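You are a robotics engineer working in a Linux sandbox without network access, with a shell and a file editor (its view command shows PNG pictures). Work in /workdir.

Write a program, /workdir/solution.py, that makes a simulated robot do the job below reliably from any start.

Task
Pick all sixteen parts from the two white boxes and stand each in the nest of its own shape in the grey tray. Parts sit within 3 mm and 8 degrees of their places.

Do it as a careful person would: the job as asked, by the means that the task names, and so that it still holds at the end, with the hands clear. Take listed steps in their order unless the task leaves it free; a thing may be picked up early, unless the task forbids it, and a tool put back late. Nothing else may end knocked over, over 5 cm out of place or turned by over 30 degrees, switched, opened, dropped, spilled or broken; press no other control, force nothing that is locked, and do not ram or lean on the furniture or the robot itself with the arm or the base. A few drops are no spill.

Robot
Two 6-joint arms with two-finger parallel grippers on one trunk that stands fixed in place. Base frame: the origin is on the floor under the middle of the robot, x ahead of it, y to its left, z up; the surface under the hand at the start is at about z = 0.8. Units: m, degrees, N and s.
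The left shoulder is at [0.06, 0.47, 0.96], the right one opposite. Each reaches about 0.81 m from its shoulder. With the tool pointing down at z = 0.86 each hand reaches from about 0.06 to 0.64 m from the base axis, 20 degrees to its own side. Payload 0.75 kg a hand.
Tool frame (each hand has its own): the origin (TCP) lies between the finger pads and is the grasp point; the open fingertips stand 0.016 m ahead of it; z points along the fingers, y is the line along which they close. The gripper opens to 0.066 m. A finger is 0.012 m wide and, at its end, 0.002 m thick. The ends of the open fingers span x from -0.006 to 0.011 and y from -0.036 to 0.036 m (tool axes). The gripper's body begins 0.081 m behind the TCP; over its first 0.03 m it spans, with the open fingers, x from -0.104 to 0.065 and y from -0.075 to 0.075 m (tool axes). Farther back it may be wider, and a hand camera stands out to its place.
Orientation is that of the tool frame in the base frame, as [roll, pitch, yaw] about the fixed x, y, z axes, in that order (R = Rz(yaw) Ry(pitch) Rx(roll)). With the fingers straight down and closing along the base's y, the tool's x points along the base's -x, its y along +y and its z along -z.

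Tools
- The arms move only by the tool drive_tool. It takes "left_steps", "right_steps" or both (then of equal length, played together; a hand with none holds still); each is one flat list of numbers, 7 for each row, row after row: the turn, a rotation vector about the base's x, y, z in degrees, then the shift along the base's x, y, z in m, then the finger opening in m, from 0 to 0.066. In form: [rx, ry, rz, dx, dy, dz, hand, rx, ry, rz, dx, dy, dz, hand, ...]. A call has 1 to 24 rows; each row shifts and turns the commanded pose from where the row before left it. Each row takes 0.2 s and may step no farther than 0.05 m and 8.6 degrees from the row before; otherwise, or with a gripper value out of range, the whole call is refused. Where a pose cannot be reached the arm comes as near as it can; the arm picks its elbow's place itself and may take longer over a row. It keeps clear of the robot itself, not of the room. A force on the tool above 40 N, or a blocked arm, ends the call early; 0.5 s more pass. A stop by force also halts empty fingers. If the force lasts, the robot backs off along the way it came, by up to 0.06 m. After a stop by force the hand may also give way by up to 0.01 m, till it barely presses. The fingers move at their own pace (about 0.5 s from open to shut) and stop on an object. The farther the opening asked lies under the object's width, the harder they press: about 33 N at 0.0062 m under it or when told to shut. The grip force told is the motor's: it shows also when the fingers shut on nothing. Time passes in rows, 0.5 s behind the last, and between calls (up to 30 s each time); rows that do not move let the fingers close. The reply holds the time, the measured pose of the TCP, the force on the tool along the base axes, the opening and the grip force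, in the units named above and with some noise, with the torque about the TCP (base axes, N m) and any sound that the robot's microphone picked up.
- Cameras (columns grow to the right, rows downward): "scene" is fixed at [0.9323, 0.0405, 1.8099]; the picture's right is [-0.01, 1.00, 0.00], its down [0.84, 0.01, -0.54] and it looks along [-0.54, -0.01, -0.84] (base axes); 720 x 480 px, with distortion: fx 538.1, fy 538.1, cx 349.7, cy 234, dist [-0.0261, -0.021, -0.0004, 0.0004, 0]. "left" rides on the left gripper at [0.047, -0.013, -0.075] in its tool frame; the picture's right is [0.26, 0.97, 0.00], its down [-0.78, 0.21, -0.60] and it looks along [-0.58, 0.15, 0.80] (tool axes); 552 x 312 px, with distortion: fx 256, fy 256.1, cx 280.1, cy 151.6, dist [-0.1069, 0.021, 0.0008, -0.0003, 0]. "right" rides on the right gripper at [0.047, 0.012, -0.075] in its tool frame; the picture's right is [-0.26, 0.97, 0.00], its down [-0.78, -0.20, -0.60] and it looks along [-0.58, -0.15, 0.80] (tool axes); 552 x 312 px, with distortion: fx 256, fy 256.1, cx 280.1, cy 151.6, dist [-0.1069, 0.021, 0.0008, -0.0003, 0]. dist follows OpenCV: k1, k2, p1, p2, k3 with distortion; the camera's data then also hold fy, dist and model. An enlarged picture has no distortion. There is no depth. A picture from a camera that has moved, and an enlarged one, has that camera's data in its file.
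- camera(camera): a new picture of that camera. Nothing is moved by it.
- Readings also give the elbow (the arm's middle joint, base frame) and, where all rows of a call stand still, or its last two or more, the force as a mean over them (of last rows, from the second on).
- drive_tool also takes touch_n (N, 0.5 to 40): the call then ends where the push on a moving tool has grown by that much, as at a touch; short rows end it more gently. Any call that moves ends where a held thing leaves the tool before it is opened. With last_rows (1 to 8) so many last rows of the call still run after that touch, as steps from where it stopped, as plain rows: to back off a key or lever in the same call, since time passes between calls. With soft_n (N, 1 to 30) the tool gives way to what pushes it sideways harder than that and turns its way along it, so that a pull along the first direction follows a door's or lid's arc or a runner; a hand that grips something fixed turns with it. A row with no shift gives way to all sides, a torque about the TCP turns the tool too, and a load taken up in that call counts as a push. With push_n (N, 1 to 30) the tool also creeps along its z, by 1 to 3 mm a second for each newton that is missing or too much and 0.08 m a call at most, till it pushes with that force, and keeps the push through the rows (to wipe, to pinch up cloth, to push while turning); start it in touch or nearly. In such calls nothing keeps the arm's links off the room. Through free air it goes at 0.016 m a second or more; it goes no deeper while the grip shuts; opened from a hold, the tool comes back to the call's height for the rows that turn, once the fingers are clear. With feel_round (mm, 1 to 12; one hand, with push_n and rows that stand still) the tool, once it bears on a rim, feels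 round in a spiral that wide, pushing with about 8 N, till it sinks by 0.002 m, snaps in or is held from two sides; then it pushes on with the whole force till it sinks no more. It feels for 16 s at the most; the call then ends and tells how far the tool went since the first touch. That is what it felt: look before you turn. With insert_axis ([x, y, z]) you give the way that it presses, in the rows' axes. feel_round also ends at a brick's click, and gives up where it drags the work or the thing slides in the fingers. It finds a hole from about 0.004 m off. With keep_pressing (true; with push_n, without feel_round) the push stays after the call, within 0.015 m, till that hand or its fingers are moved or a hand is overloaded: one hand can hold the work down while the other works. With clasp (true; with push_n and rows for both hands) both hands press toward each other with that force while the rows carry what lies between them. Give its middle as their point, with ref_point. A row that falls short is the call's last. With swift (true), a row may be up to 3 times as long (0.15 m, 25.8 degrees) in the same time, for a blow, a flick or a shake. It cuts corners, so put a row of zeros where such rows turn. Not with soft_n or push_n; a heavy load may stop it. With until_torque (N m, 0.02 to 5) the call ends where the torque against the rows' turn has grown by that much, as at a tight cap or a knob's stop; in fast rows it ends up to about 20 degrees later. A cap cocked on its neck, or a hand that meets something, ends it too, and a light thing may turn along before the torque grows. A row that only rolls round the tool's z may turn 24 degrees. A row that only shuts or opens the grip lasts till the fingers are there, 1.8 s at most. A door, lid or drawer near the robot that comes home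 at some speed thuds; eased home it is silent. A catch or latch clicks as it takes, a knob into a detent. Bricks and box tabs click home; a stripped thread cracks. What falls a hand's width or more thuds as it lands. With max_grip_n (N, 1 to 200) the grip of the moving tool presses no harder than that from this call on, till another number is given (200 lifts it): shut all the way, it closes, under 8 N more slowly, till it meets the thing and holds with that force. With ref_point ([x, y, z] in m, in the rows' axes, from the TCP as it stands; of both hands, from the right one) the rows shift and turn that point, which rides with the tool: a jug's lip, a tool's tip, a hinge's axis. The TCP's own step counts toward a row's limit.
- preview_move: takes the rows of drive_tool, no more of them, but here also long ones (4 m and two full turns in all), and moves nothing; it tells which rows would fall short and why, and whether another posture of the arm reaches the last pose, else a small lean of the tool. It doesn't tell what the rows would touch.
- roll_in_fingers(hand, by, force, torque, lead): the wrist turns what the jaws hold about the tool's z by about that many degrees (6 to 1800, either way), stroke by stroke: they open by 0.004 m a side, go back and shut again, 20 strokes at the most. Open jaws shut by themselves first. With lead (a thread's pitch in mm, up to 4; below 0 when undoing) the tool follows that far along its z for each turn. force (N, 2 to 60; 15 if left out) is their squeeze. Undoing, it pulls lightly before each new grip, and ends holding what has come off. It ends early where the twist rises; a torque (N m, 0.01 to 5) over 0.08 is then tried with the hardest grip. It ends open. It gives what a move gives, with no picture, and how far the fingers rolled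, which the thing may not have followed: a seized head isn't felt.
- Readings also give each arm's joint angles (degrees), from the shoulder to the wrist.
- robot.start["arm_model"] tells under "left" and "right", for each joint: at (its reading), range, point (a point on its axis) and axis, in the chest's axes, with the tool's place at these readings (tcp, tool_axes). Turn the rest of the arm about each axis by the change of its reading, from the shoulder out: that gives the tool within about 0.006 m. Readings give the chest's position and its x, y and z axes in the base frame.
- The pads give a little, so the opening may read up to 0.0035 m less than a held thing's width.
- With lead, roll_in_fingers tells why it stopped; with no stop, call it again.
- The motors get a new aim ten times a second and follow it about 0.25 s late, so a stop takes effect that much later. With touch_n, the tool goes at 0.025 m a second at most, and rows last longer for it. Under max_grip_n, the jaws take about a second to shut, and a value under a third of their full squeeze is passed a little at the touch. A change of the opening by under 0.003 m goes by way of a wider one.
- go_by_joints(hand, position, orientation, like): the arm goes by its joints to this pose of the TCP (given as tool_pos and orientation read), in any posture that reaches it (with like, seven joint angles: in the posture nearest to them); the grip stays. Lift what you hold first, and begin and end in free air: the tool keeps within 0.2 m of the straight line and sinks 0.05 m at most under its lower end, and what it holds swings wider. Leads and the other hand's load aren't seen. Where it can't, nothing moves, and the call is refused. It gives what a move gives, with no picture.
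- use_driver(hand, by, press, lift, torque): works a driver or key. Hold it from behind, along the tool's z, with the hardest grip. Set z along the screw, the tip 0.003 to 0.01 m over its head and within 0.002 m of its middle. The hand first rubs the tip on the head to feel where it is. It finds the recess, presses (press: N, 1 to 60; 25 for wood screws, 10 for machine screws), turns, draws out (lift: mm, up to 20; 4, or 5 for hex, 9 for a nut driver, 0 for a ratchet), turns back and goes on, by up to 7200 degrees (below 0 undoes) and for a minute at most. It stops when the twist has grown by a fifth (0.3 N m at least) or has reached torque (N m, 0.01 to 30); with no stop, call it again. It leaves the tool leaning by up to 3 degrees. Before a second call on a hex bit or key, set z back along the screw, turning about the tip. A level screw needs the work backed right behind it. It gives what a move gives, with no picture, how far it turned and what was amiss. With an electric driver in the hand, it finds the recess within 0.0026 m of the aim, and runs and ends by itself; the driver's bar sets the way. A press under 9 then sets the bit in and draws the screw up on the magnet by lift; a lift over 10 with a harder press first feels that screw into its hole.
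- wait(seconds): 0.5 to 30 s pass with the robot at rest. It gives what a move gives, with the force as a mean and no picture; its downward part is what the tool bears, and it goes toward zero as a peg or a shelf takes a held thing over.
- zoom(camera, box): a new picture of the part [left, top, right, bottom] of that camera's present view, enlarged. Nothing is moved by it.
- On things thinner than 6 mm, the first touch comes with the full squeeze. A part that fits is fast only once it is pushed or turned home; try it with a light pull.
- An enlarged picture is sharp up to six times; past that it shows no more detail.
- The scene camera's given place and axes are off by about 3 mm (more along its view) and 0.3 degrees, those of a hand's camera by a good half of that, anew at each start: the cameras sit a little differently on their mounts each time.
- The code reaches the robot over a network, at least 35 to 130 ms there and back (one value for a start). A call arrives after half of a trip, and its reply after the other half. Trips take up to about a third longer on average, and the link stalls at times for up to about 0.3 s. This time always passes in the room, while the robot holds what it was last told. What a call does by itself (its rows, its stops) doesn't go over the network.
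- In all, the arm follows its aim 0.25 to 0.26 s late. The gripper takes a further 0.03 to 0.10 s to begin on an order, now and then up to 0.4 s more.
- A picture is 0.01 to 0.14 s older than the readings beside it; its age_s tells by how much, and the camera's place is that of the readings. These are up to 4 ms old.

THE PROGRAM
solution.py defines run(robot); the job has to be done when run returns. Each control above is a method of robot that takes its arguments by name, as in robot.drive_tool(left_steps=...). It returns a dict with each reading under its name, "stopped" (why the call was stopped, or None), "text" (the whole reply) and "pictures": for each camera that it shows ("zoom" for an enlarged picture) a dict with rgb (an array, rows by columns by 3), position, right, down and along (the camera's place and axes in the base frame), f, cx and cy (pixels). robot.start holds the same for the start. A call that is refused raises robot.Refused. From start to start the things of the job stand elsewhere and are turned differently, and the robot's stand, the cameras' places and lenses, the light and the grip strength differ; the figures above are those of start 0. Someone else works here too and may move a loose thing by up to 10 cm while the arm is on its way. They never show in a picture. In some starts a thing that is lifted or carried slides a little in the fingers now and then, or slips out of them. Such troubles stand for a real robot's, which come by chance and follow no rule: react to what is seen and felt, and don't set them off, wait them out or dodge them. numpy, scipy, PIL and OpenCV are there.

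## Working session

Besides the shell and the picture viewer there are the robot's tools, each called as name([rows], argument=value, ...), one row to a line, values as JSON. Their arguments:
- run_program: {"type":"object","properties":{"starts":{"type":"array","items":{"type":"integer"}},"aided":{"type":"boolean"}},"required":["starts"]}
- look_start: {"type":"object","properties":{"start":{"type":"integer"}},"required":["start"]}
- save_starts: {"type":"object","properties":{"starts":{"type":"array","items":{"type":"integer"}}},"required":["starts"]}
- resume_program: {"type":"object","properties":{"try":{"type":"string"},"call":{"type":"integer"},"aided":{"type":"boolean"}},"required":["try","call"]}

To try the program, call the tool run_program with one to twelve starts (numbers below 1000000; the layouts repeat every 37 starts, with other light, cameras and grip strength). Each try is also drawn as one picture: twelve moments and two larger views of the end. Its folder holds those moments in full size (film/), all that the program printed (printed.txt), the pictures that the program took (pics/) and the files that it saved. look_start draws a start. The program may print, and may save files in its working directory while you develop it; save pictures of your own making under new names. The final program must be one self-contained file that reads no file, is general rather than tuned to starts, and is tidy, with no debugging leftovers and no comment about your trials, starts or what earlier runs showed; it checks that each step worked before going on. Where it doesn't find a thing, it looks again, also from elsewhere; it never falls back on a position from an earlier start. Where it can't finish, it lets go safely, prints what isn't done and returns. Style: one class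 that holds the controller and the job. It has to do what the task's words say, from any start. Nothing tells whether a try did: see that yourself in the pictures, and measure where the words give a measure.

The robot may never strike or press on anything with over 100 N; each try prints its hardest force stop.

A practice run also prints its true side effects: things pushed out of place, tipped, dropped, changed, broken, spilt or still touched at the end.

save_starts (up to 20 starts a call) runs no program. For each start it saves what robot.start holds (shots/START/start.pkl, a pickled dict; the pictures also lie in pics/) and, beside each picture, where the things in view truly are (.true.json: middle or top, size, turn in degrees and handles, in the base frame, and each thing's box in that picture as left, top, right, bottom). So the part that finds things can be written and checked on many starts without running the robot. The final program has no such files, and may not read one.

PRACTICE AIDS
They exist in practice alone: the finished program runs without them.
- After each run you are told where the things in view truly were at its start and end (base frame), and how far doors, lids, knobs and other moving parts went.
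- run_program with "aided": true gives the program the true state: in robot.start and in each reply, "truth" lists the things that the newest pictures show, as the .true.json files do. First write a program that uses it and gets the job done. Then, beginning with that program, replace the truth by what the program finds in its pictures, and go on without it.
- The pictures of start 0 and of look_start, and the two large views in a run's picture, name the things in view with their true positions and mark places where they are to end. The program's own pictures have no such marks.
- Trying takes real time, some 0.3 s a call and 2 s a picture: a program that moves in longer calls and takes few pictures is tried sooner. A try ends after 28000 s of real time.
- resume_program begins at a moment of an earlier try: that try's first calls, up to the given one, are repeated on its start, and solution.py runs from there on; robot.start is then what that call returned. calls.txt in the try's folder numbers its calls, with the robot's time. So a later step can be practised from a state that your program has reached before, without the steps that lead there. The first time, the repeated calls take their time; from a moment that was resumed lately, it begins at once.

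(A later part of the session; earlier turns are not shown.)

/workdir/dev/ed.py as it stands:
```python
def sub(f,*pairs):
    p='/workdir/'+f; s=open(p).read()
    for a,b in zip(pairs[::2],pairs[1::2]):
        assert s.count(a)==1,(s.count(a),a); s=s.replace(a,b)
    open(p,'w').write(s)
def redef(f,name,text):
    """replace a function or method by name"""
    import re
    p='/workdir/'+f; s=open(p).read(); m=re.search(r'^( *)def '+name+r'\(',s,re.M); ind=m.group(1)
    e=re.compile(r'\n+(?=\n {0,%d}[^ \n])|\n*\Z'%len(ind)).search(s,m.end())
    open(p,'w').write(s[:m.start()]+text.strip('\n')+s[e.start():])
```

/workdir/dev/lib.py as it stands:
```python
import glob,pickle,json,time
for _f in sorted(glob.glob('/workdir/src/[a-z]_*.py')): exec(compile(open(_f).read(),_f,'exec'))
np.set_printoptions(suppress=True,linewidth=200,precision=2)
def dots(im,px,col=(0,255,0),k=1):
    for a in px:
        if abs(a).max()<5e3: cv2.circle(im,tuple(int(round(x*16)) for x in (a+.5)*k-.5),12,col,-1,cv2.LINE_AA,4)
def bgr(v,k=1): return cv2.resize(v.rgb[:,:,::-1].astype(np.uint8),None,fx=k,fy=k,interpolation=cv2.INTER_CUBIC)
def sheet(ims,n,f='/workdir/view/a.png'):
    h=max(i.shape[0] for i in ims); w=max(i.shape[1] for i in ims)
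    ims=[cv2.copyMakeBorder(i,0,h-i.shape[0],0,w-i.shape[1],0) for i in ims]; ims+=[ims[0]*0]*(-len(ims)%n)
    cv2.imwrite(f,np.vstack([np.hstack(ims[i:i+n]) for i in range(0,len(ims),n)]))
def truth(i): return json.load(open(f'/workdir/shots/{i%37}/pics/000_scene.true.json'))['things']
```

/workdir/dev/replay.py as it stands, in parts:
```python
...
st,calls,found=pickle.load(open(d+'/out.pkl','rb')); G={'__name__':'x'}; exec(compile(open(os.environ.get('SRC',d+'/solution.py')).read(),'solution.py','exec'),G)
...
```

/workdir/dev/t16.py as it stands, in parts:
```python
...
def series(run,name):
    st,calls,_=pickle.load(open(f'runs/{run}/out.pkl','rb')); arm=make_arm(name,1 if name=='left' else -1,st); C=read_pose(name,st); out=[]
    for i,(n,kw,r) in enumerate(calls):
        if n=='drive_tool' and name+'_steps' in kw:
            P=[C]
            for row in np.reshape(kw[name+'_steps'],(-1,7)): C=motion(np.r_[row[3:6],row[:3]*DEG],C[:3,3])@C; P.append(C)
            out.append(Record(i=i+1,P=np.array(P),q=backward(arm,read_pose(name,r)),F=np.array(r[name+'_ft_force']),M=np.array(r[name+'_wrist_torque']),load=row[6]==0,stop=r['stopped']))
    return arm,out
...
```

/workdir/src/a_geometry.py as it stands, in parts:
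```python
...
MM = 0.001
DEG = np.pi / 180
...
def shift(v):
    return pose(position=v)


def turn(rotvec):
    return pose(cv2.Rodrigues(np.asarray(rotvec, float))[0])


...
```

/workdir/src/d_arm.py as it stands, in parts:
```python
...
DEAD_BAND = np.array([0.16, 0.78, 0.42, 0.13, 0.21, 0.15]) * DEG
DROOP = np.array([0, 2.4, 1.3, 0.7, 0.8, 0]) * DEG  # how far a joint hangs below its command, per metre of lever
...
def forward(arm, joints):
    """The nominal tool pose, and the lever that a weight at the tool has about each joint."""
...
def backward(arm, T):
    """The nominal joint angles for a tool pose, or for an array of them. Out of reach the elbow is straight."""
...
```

```bash
cd /workdir && cat > dev/stats.py <<'E'
import sys,glob,re,numpy as np
np.set_printoptions(suppress=True,linewidth=200,precision=1)
L=[l for f in sorted(glob.glob(f'/workdir/runs/{sys.argv[1]}_start*/log.txt')) for l in open(f)]
def vecs(l): return [np.array(x.replace(',',' ').split(),float) for x in re.findall(r'\[([-\d. ,e+]+)\]',l.split('] ',1)[1])]
for k in('travel','steer','part','load','tray'):
    V=np.array([vecs(l)[0] for l in L if f'   {k} ' in l]); print(k,len(V),'med',np.median(V,0),'p68',np.percentile(abs(V),68,0),'p98',np.percentile(abs(V),98,0))
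kind=None; S={}; n=[]; P=[]
for i,l in enumerate(L):
    if 'MOVE' in l: kind=l.split('MOVE ')[1].split()[1]; n.append(0)
    m=re.search(r'   (part|load) (\d+)',l)
    if m: S.setdefault((m[1],kind),[]).append(int(m[2]))
    if ' miss ' in l: n[-1]+=1
    if 'PRESS' in l and ' miss ' in L[i-1]: P.append(vecs(l)[0][2])
print({k[0][0]+k[1]:np.percentile(v,[0,10,50]).astype(int).tolist() for k,v in sorted(S.items())}); print('looks',np.bincount(n),'presses',len(P),'on rim',(np.array(P)>-4.5).sum())
E
python3 dev/stats.py 013; for s in 0 2 3 8 9; do echo == $s; grep -B2 FAIL runs/013_start$s/log.txt | grep -v -e "^--" -e "locate_tray" | cut -c1-150; done
```

```text
travel 368 med [-0.2 -0.1  0.5  0.  -0.1  0. ] p68 [1.2 1.  1.9 0.2 0.4 0.2] p98 [2.5 2.5 5.1 0.6 0.9 0.5]
steer 728 med [ 0.1  0.  -0.4  0.   0.1  0. ] p68 [0.7 0.7 1.7 0.2 0.2 0.2] p98 [1.8 1.7 4.5 0.5 0.5 0.4]
part 228 med [0.1 0.  0.  0.  0.  0. ] p68 [0.8 0.6 0.2 0.  0.  0.3] p98 [3.8 2.3 0.6 0.1 0.  1.8]
load 490 med [0. 0. 0. 0. 0. 0.] p68 [0.2 0.1 0.2 0.1 0.2 0.2] p98 [0.9 1.  0.6 0.4 1.4 1.9]
tray 454 med [0. 0. 0. 0.] p68 [0.3 0.3 0.1 0. ] p98 [1.1 1.2 0.3 0.1]
{'lclamp': [64, 85, 90], 'lcorner': [62, 84, 88], 'lfeed': [70, 82, 88], 'lguide': [64, 69, 77], 'lhex': [70, 77, 86], 'lpusher': [81, 82, 88], 'lround': [70, 77, 81], 'lsquare': [80, 86, 89], 'pclamp': [87, 88, 91], 'pcorner': [57, 79, 89], 'pfeed': [57, 87, 90], 'pguide': [55, 59, 73], 'phex': [69, 80, 86], 'ppusher': [69, 79, 85], 'pround': [64, 72, 78], 'psquare': [59, 76, 86]}
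looks [20  1 34 20 12  4  3  5  3  1  3  0  1  0  0  0  0  0  0  1  0  0  0  0  1] presses 113 on rim 26
== 0
[416 584s c98]   tray 0 0 [0. 0. 0. 0.] 
[416 584s c98]   seated 15 feed cam False 0 [0. 0. 0.]
[416 584s c98] FAIL insert the feed cam is not seen standing in its nest 
[417 588s c98]   travel [ 0.1  0.2  1.   0.2 -0.8 -0.1]
[426 588s c99] FAIL survey the tray was not found 
[435 588s c99] FAIL survey the tray was not found 
[444 588s c100] FAIL survey the tray was not found 
== 2
[195 320s c85]   tray 153 0.86 [ 0.2 -0.4  0.1 -0. ] miss [-0.6 -0.6 41.4 -0.4  0.2  0.3]
[196 322s c85]   steer [-0.  -0.   1.8  0.   0.2  0. ]
[197 322s c85] FAIL see_load the hex spacer is not in the fingers 
[198 323s c85]   REPLY stopped in row 2 (left hand): the held thing left the tool; the commanded pose is now the measured one ['stopped in row 2 (left
[198 323s c85] FAIL steer the left arm was stopped (stopped in row 2 (left hand): the held thing left the tool; the commanded pose is now the measured
[298 452s c125]   tray 13 0.82 [-0.   0.1  0.  -0. ] miss [ 1.8  2.4  3.8  5.2 -1.2 -6.1]
[299 454s c125]   steer [ 0.2 -0.2  3.6  0.4 -0.2 -0.1]
[299 454s c125] FAIL insert the feed cam did not go into its nest 
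[398 593s c164]   PRESS [  0.    0.1 -10.3  -0.1  -0.3  -0.1] F [0.8, -0.6, 1.4]
[399 594s c164]   PRESS [  0.6   0.7 -13.2   0.1  -0.5  -0.1] F [-3.6, 4.1, 3.4]
[400 595s c164] FAIL steer the left arm cannot reach far enough 
[400 595s c164] FAIL steer the left arm cannot reach far enough 
[400 595s c164] FAIL steer the left arm cannot reach far enough 
[400 595s c164] FAIL steer the left arm cannot reach far enough 
[400 595s c164] FAIL steer the left arm cannot reach far enough 
== 3
[334 495s c65]   tray 32 0.82 [-0.2 -0.6  0.1  0. ] 
[334 495s c65]   seated 12 corner stop False 84 [ 1.2  1.6 -0.3]
[334 495s c65] FAIL insert the corner stop is not seen standing in its nest 
[349 500s c82] MOVE right feed cam [ 724.9 -237.3] nest None w 25 cost 46.58 16.98 lean [60, 60] q5 [91, 124]
[350 524s c83]   travel [ 1.8  1.1  4.1  0.5 -0.1 -0.1]
[351 524s c83] FAIL see_part the feed cam is not where it was seen 0
[366 530s c102] MOVE right feed cam [ 724.9 -237.3] nest None w 25 cost 45.26 16.98 lean [60, 60] q5 [91, 124]
[367 555s c103]   travel [ 1.  -1.   3.2  0.3 -0.   0.2]
[368 555s c103] FAIL see_part the feed cam is not where it was seen 0
[383 561s c119] MOVE right feed cam [ 694.7 -170. ] nest None w 34 cost 8.02 10.38 lean [45, 45] q5 [22, 131]
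[384 581s c119]   travel [ 1.4  0.7  3.2 -0.   0.2  0.2]
[385 581s c119] FAIL see_part the feed cam is not where it was seen 0
== 8
[346 484s c59]   tray 44 0.92 [-0.   0.1  0.   0. ] 
[346 484s c59]   seated 6 square block False 0 [0. 0. 0.]
[346 484s c59] FAIL insert the square block is not seen standing in its nest 
[487 663s c71]   seated 0 corner stop True 83 [ 0.4 -0.3  0.4]
[488 667s c71]   travel [-1.2 -0.4  2.7 -0.3 -0.8 -0.4]
[497 667s c71] FAIL survey the tray was not found 
[506 667s c72] FAIL survey the tray was not found 
[515 667s c73] FAIL survey the tray was not found 
== 9
[308 465s c145] MOVE right guide pin [ 330.5 -261. ] nest 9 w 18 cost 31.36 9.28 lean [46, 45] q5 [2, 77]
[309 480s c145]   travel [-1.5 -0.4 -0.5  0.1 -0.1 -0.1]
[310 480s c145] FAIL see_part the guide pin is not where it was seen 36
[467 699s c160]   seated 7 square block True 77 [1.  0.6 0.2]
[468 703s c160]   travel [-0.7 -0.2  2.2  0.  -0.8  0. ]
[477 703s c161] FAIL survey the tray was not found 
[486 703s c162] FAIL survey the tray was not found 
[495 703s c162] FAIL survey the tray was not found 
```

```bash
cd /workdir && L(){ awk -F'[[ ]' -v a=$2 -v b=$3 '$2>=a && $2<=b' runs/$1/log.txt | cut -c1-170; }; cat > dev/L <<'E'
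#!/bin/bash
awk -F'[[ ]' -v a=$2 -v b=$3 '$2>=a && $2<=b' /workdir/runs/$1/log.txt | sed -E 's/ [0-9]+s c[0-9]+\]//; s/ +/ /g' | cut -c1-${4:-170}
E
chmod +x dev/L; dev/L 013_start2 193 197; dev/L 013_start2 238 264 ; grep -h SURVEY runs/013_start{2,9}/log.txt | cut -c1-600; python3 dev/replay.py 013_start2 195 197 250 252 254 256 260 298 397
```

```text
[193 load 88 [-0.3 0.8 0.1 -0.3 -0.2 -0.5] w 21.90
[194 travel [-0.3 -0.7 1.5 -0.6 0.2 0.2]
[195 load 88 [-0.1 0. 0. -0.1 0.1 -0.1] w 21.90
[195 tray 153 0.86 [ 0.2 -0.4 0.1 -0. ] miss [-0.6 -0.6 41.4 -0.4 0.2 0.3]
[196 steer [-0. -0. 1.8 0. 0.2 0. ]
[197 FAIL see_load the hex spacer is not in the fingers 
[238 steer [-0. -0.2 -0.2 0.2 0.1 0.1]
[239 part 88 [-0.4 0. -0.1 0. -0. 2.9]
[240 steer [-0.2 1.1 -0.4 0. 0.1 -0.3]
[242 steer [-0.5 1.4 -1.7 0.2 0.1 -0.1]
[243 load 88 [-0.4 1.4 0.5 0.1 0.2 -0.9] w 23.70
[245 travel [1.5 2. 4.9 0.7 0.1 0.2]
[246 load 87 [-0.3 0. 0.3 -0. -0.2 0.4] w 23.70
[246 tray 59 0.92 [-0. 1.4 -0. -0. ] miss [ 1.2 1. 44.6 0.9 0.3 -0.1]
[247 steer [ 0.2 -1. 1.3 0.1 0.4 -0. ]
[248 load 91 [-0.4 0.1 -0. -0.3 -1.1 0.4] w 23.70
[248 tray 41 0.87 [ 0. -0.2 -0.2 -0. ] miss [-0.8 -0.8 5.3 0.1 1.5 -0.5]
[249 steer [ 0.1 -1.3 -4.2 -0.3 0.5 0.2]
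[250 load 89 [-0.3 0.1 -0.1 -0.3 -1.2 -0.4] w 23.70
[250 tray 33 0.85 [-0.1 -0. -0. 0.1] miss [-0.9 -1.7 -0.3 -0.7 1.8 0.4]
[251 steer [ 0.2 -0.7 -3.2 -0.3 0.5 -0.2]
[252 load 88 [-0.2 0.2 -0.2 -0.2 -1.1 -0.6] w 23.70
[252 tray 30 0.85 [-0. 0.1 -0.1 0. ] miss [-0.8 -1.4 0.9 -0.8 1.7 0.2]
[253 steer [ 0.2 -0.2 -2. -0.3 0.3 0. ]
[254 load 86 [-0.4 0.1 -0.4 -0.1 -1.6 -0.2] w 23.70
[254 tray 25 0.88 [ 0.1 0. -0.1 0. ] miss [-1.2 -0.6 2.1 -0.5 2. 0.1]
[255 steer [-0.7 0.2 -1.3 0.2 0.3 0.2]
[256 load 86 [-0.2 0.6 0. -0.1 -0.8 -2.6] w 23.70
[256 tray 22 0.86 [-0. 0.1 -0. 0. ] miss [-1.2 -0.8 2.6 -1.4 1.1 2.3]
[257 steer [-0.5 -0.4 -1.3 -0.3 0.2 0.1]
[258 load 86 [-0.2 0.1 -0.1 -0.1 -0.8 -0.6] w 23.70
[258 tray 6 0.88 [0. 0. 0. 0.] miss [-1.2 -0.8 2.7 -0.6 1.1 0.5]
[259 steer [ 0.2 -0.5 -0.7 -0.3 0. 0. ]
[260 load 82 [ 0.4 -0.7 0.2 0.1 1.1 3.5] w 23.70
[260 tray 8 0.83 [0. 0. 0. 0.] miss [ 1. 0.7 3.4 1.8 -1.1 -2.8]
[261 steer [ 0.3 -0.3 1.5 0.1 -0.4 -0.3]
[262 load 85 [ 0.3 -0.2 0.2 0.1 1.2 0.7] w 23.70
[262 tray 16 0.95 [-0.4 -0.2 0.1 -0.1] miss [ 1.7 0.2 5.6 0.6 -1.6 -0.7]
[263 steer [ 0.9 1.2 6.4 0.2 -0.5 -0.3]
[264 load 87 [ 0.1 -0. 0.1 0.1 0.6 0.1] w 23.70
[264 tray 17 0.91 [-0. 0.1 0. -0. ] miss [ 1.6 1.3 10.4 0.4 -1.1 -0.3]
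[16 7s c74] SURVEY tray [509.4  61.1] filled 0 corne 499,-427 t0 s97; feed  645,-140 t0 s96; squar 600,-423 t0 s95; clamp 532,442 t0 s95; corne 463,554 t0 s95; hex s 697,-142 t0 s93; feed  454,-325 t0 s93; clamp 365,-54 t0 s93; squar 425,-396 t0 s91; round 389,537 t0 s87; pushe 379,-279 t0 s85; hex s 473,453 t0 s85; hex s 577,464 t0 s84; guide 842,-31 t88 s77; guide 562,302 t0 s75; round 383,375 t0 s73 MISSING []
[214 329s c122] SURVEY tray [509.3  61.1] filled 9 squar 600,-423 t0 s95; corne 463,554 t0 s95; feed  645,-140 t0 s95; hex s 697,-142 t0 s93; feed  454,-325 t0 s92; pushe 379,-279 t0 s84; guide 842,-31 t88 s79 MISSING []
[323 472s c161] SURVEY tray [509.4  61.1] filled 10 corne 463,554 t0 s95; feed  645,-140 t0 s95; feed  446,-311 t0 s94; hex s 697,-142 t0 s94; pushe 379,-279 t0 s84; guide 842,-31 t88 s75 MISSING []
[16 7s c116] SURVEY tray [473.6  52. ] filled 0 corne 458,545 t0 s93; clamp 331,-23 t0 s93; feed  477,-425 t0 s92; feed  523,-230 t0 s90; clamp 333,-296 t0 s90; squar 463,-165 t0 s89; corne 518,-180 t0 s89; pushe 345,-104 t0 s89; hex s 374,-441 t0 s85; hex s 504,338 t0 s85; round 326,232 t0 s81; squar 658,-144 t0 s80; hex s 437,433 t0 s80; guide 330,-261 t86 s77; round 336,445 t0 s75; guide 323,321 t0 s72 MISSING []
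[326 486s c154] SURVEY tray [473.7  51.9] filled 12 feed  523,-230 t0 s93; squar 463,-165 t0 s90; squar 658,-144 t0 s80; guide 321,393 t0 s74 MISSING []Traceback (most recent call last):
  File "/workdir/dev/replay.py", line 25, in <module>
    D.hook=hook; D.cache=found; D.log=open('/tmp/replay.txt','w'); G['run'](R())
                                                                   ~~~~~~~~^^^^^
  File "solution.py", line 1474, in run
    _D.job = Job(_Rec(robot)); _D.job.run()
                               ~~~~~~~~~~^^
  File "solution.py", line 1387, in run
    if self.work():
       ~~~~~~~~~^^
  File "solution.py", line 1429, in new
    try: r = old(*a, **k)
             ~~~^^^^^^^^^
  File "solution.py", line 1380, in work
    self.transfer(move)
    ~~~~~~~~~~~~~^^^^^^
  File "solution.py", line 1429, in new
    try: r = old(*a, **k)
             ~~~^^^^^^^^^
  File "solution.py", line 1348, in transfer
    self.insert(move.arm, move.nest)
    ~~~~~~~~~~~^^^^^^^^^^^^^^^^^^^^^
  File "solution.py", line 1429, in new
    try: r = old(*a, **k)
             ~~~^^^^^^^^^
  File "solution.py", line 1306, in insert
    self.see_load(arm, view)
    ~~~~~~~~~~~~~^^^^^^^^^^^
  File "solution.py", line 1429, in new
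    try: r = old(*a, **k)
             ~~~^^^^^^^^^
  File "solution.py", line 1232, in see_load
    match = match_part(view, load.shape, [load.held], 3 * MM, LOAD_SPREAD, screens, prior=load.held, pivot=pads)
  File "solution.py", line 1433, in new
    if after: after(r, b, *a, **k)
              ~~~~~^^^^^^^^^^^^^^^
  File "solution.py", line 1440, in _mp
    if _D.hook: _D.hook("match", r, a, k)
                ~~~~~~~^^^^^^^^^^^^^^^^^^
  File "/workdir/dev/replay.py", line 22, in hook
    if kind=='match' and r and im.shape==v.rgb.shape: dots(im,G['image_edges'](v,r[0][1],G['visible_edges'](v,a[1],r[0][1],a[5] if len(a)>5 else ())[0])[1],(0,255,0))
                                                                                 ~^^^
TypeError: 'types.SimpleNamespace' object is not subscriptable
```

View /workdir/view/a.png

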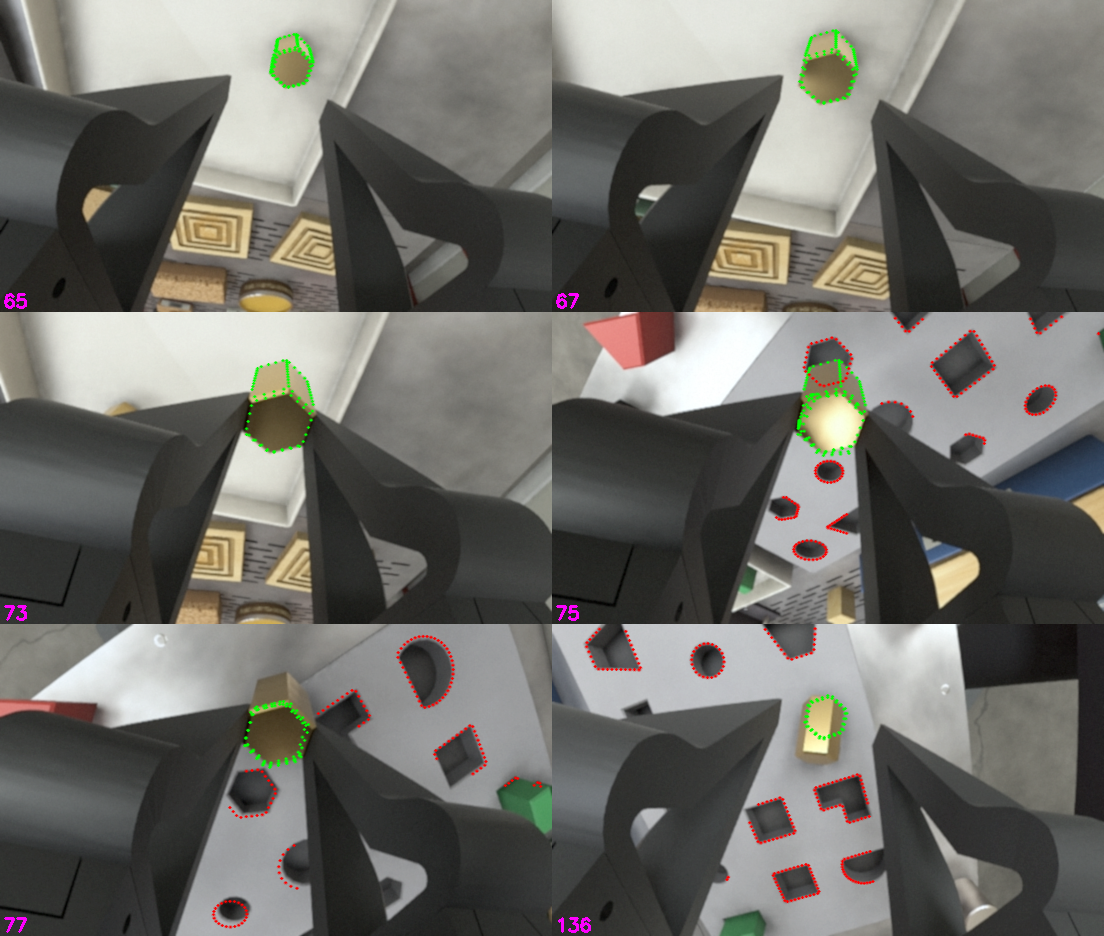

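```bash
cd /workdir && sed -i 's/r\[0\]\[1\]/r.pose/g' dev/replay.py && python3 dev/replay.py 013_start2 197 248 254 258 264 298
```

```text
Looking again, because the hex spacer is not in the fingers.
Looking again, because the left arm was stopped (stopped in row 2 (left hand): the held thing left the tool; the commanded pose is now the measured one).
```

View /workdir/view/a.png

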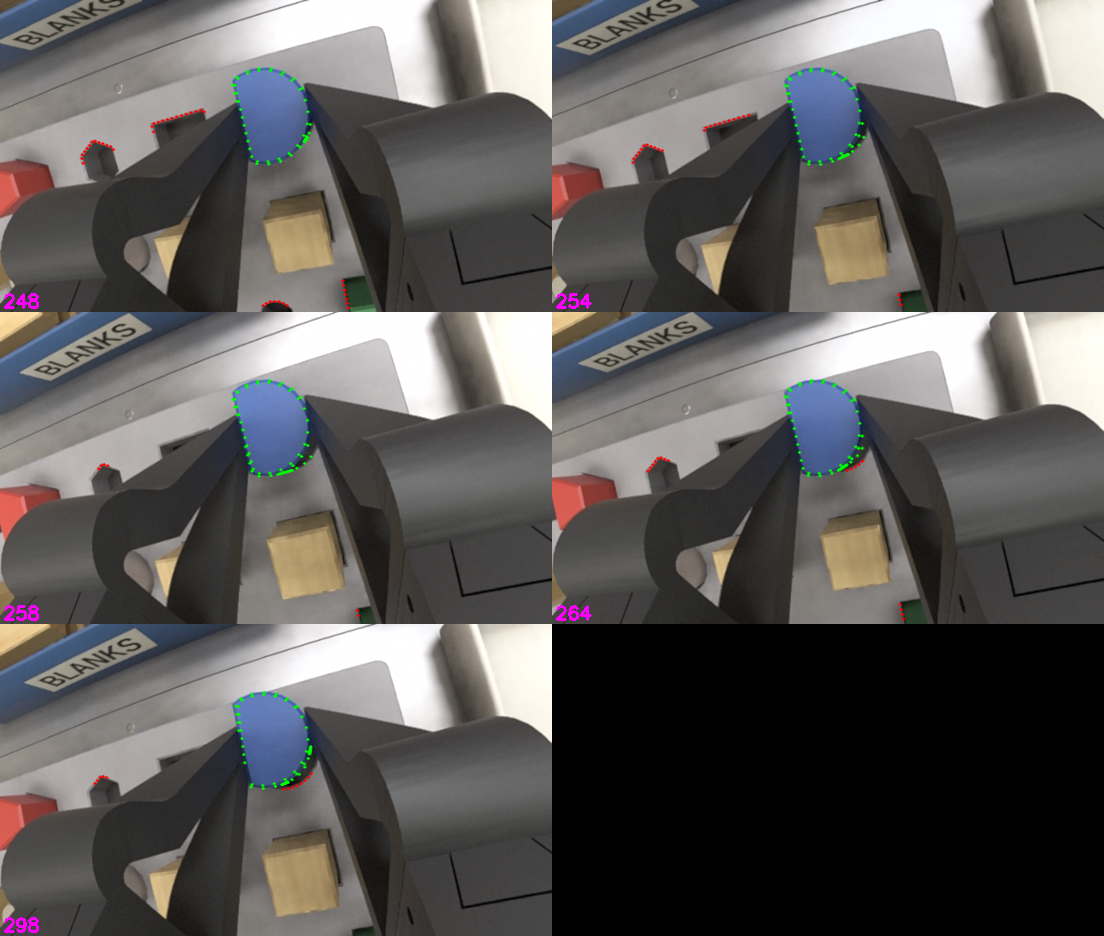

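```bash
cd /workdir && cat > /tmp/x.py <<'E'
import glob,re,numpy as np,sys
def vecs(l): return [np.array(x.replace(',',' ').split(),float) for x in re.findall(r'\[([-\d. ,e+]+)\]',l.split('] ',1)[1])]
ok=[]
for f in sorted(glob.glob(f'/workdir/runs/{sys.argv[1]}_start*/log.txt')):
    L=open(f).readlines()
    for i,l in enumerate(L):
        if 'MOVE' in l: kind=l.split('MOVE ')[1].split()[1]+re.search(r'lean \[\d+, (\d+)',l)[1]
        if 'PRESS' in l and ' miss ' in L[i-1]:
            v,F=vecs(l); m=vecs(L[i-1])[1]
            if v[2]>-4.5: print(f.split('/')[-2][9:],l.split()[0],kind,m[:3],v[:3],F[2])
            else: ok.append(np.r_[v[2],F[2]])
print(np.percentile(ok,[0,10,50,90,100],axis=0).T)
E
python3 /tmp/x.py 013; cp /tmp/x.py dev/rim.py; cat > dev/t17.py <<'E'
from t16 import *
data=[]
for run in sys.argv[1:]:
    pr={int(l[1:].split()[0]) for l in open(f'runs/{run}/log.txt') if 'PRESS' in l}
    for name in('left','right'):
        arm,o=series(run,name); Q=np.array([x.q for x in o]); L=np.array([forward(arm,q)[1] for q in Q]); use=np.array([e.i not in pr and e.i-1 not in pr for e in o]); ld=np.array([e.load for e in o])
        Jz=L
        def res(x,full):
            R=[]; D=abs(x[6:12]+full*x[18:24]*(abs(L)-[0,.45,.3,0,0,0])); S=(x[12:18]+full*x[24:30]*ld[:,None])*L
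            for k,e in enumerate(o):
                c=backward(arm,shift(x[:3])@e.P@turn(x[3:6])); s=Q[k-1]-S[k-1] if k else c[0]
                for cc in c: s=np.minimum(np.maximum(s,cc-D[k]),cc+D[k])
                R.append(e.q-s-S[k])
            return np.array(R)/DEG
        out=''
        for full in(0,1):
            x=least_squares(lambda x:np.r_[res(x,full)[use].ravel(),4*(res(x,full)*L).sum(1)[use],x[12:]*10],np.r_[np.zeros(6),DEAD_BAND,DROOP,np.zeros(12)],loss='soft_l1',f_scale=.3,x_scale=.01,max_nfev=8).x
            z=-(res(x,full)*L).sum(1)[use]*DEG/MM; out+=f' z {np.percentile(abs(z),[68,98]).round(1)}'
        print(run,name[0],out,'D',x[6:12]/DEG,'dD',x[[19,20,22]]/DEG,'sag',x[13:17]/DEG,'ld',x[[25,26,28]]/DEG,flush=True)
E
(python3 dev/t17.py 013_start0 013_start3 > /tmp/a.txt & python3 dev/t17.py 013_start8 013_start9 > /tmp/b.txt; wait; cat /tmp/a.txt /tmp/b.txt)
```

```text
0 [193 guide15 [-0.1 -0.5  2.4] [ 1.4 -1.6 -1.2] 9.9
0 [263 guide30 [-0.3 -0.5  2.2] [ 1.4 -2.2 -0.9] 7.5
0 [268 guide30 [-0.2  0.8  0.7] [ 1.1 -0.9 -1.4] 6.1
2 [269 feed30 [1.1 0.5 6.4] [ 1.1  0.1 -1.8] 8.1
2 [272 feed30 [-0.9 -0.4  0.2] [ 0.8  0.1 -1.3] 9.2
2 [279 feed30 [-0.8 -0.3  3.6] [-0.2 -0.6 -1.7] 9.2
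2 [284 feed30 [-0.7 -0.5  7.4] [-0.2 -0.8 -1.5] 8.4
2 [291 feed30 [-0.4 -0.5  3.3] [1.2 3.4 1.1] 6.8
2 [296 feed30 [-1.3  0.1  1.3] [ 0.8 -0.7 -1.6] 9.2
2 [340 feed30 [-0.2 -0.7  7.2] [ 0.3 -0.2 -1.6] 7.7
2 [359 feed30 [1.  0.7 6.8] [ 3.6  2.1 -0.4] 9.8
2 [364 feed30 [1.  0.8 5.9] [ 2.2  0.4 -1.7] 13.5
2 [371 feed30 [-0.  -0.6  0.2] [ 0.4 -0.2 -2.1] 6.2
3 [189 round15 [ 0.1 -0.5  1.2] [ 0.9 -1.2 -1.7] 11.1
3 [325 corner30 [-0.7  0.2  4.9] [ 1.7  1.9 -1.3] 11.0
7 [92 square0 [ 0.  -0.2  3.5] [ 1.9  1.7 -1. ] 12.1
7 [170 square15 [0.8 0.3 3.9] [ 1.9  2.  -2.1] 12.1
7 [175 square15 [-0.6  0.2  4. ] [ 1.2  1.4 -2.1] 12.7
7 [308 round30 [0.1 0.5 5.9] [ 0.6 -1.  -1.8] 11.6
8 [192 guide15 [-0.2  0.3  3. ] [ 1.4 -2.9  0.4] 9.3
8 [214 hex15 [ 0.6 -0.4  5.3] [ 1.3 -1.1 -1.3] 13.0
8 [219 hex15 [0.7 0.4 0.9] [ 0.5 -0.3 -1.2] 11.0
8 [433 clamp15 [-0.8  0.5  6.3] [ 0.9  0.8 -1.2] 14.0
8 [442 clamp15 [-0.3 -0.4  5. ] [1.9 4.3 0.4] 7.5
9 [295 clamp30 [ 0.3 -0.1  4.1] [ 1.9  0.6 -1.5] 10.1
9 [375 square0 [0.4 0.1 5.5] [ 2.4 -0.9 -1.4] 15.5
[[-13.4  -10.    -8.7   -6.6   -5.7 ]
 [ -0.8   -0.2    0.8    1.44   1.9 ]]
013_start0 l  z [1.4 3.8] z [1.2 3.7] D [0.12 0.74 0.35 0.13 0.23 0.15] dD [ 0.96 -0.13  0.11] sag [2.54 1.05 0.67 0.74] ld [-0.    0.31 -0.  ]
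013_start0 r  z [1.4 3.8] z [1.1 3.1] D [0.15 0.77 0.45 0.14 0.22 0.17] dD [ 1.36 -0.16  0.12] sag [2.15 1.45 1.5  0.07] ld [ 0.14 -0.31  0.57]
013_start3 l  z [1.6 3.5] z [1.1 3.1] D [0.14 0.72 0.34 0.11 0.1  0.17] dD [ 1.48 -0.64  0.08] sag [ 2.34  1.5   0.56 -0.33] ld [ 0.09  0.26 -0.19]
013_start3 r  z [1.3 2.8] z [0.8 2.5] D [0.16 0.75 0.42 0.08 0.22 0.2 ] dD [ 1.22 -0.28  0.07] sag [2.34 0.98 2.04 1.41] ld [ 0.06  0.13 -0.12]
013_start8 l  z [1.5 4.4] z [1.1 3.7] D [0.13 0.76 0.48 0.1  0.19 0.18] dD [ 1.36  0.09 -0.08] sag [ 2.45  1.38 -0.03  1.16] ld [0.02 0.11 0.13]
013_start8 r  z [1.4 3.3] z [1.1 2.6] D [0.12 0.76 0.51 0.12 0.21 0.15] dD [ 1.14  0.1  -0.01] sag [2.32 1.22 0.77 0.87] ld [0.05 0.2  0.03]
013_start9 l  z [1.6 3.8] z [1.3 3.4] D [0.22 0.73 0.43 0.12 0.21 0.27] dD [ 1.19  0.1  -0.08] sag [2.34 1.33 0.77 0.78] ld [ 0.11 -0.1   0.03]
013_start9 r  z [1.3 3.5] z [0.9 3.5] D [0.2  0.76 0.43 0.11 0.27 0.19] dD [ 1.25 -0.58 -1.83] sag [2.49 0.95 1.9  1.36] ld [ 0.03  0.   -0.07]
```

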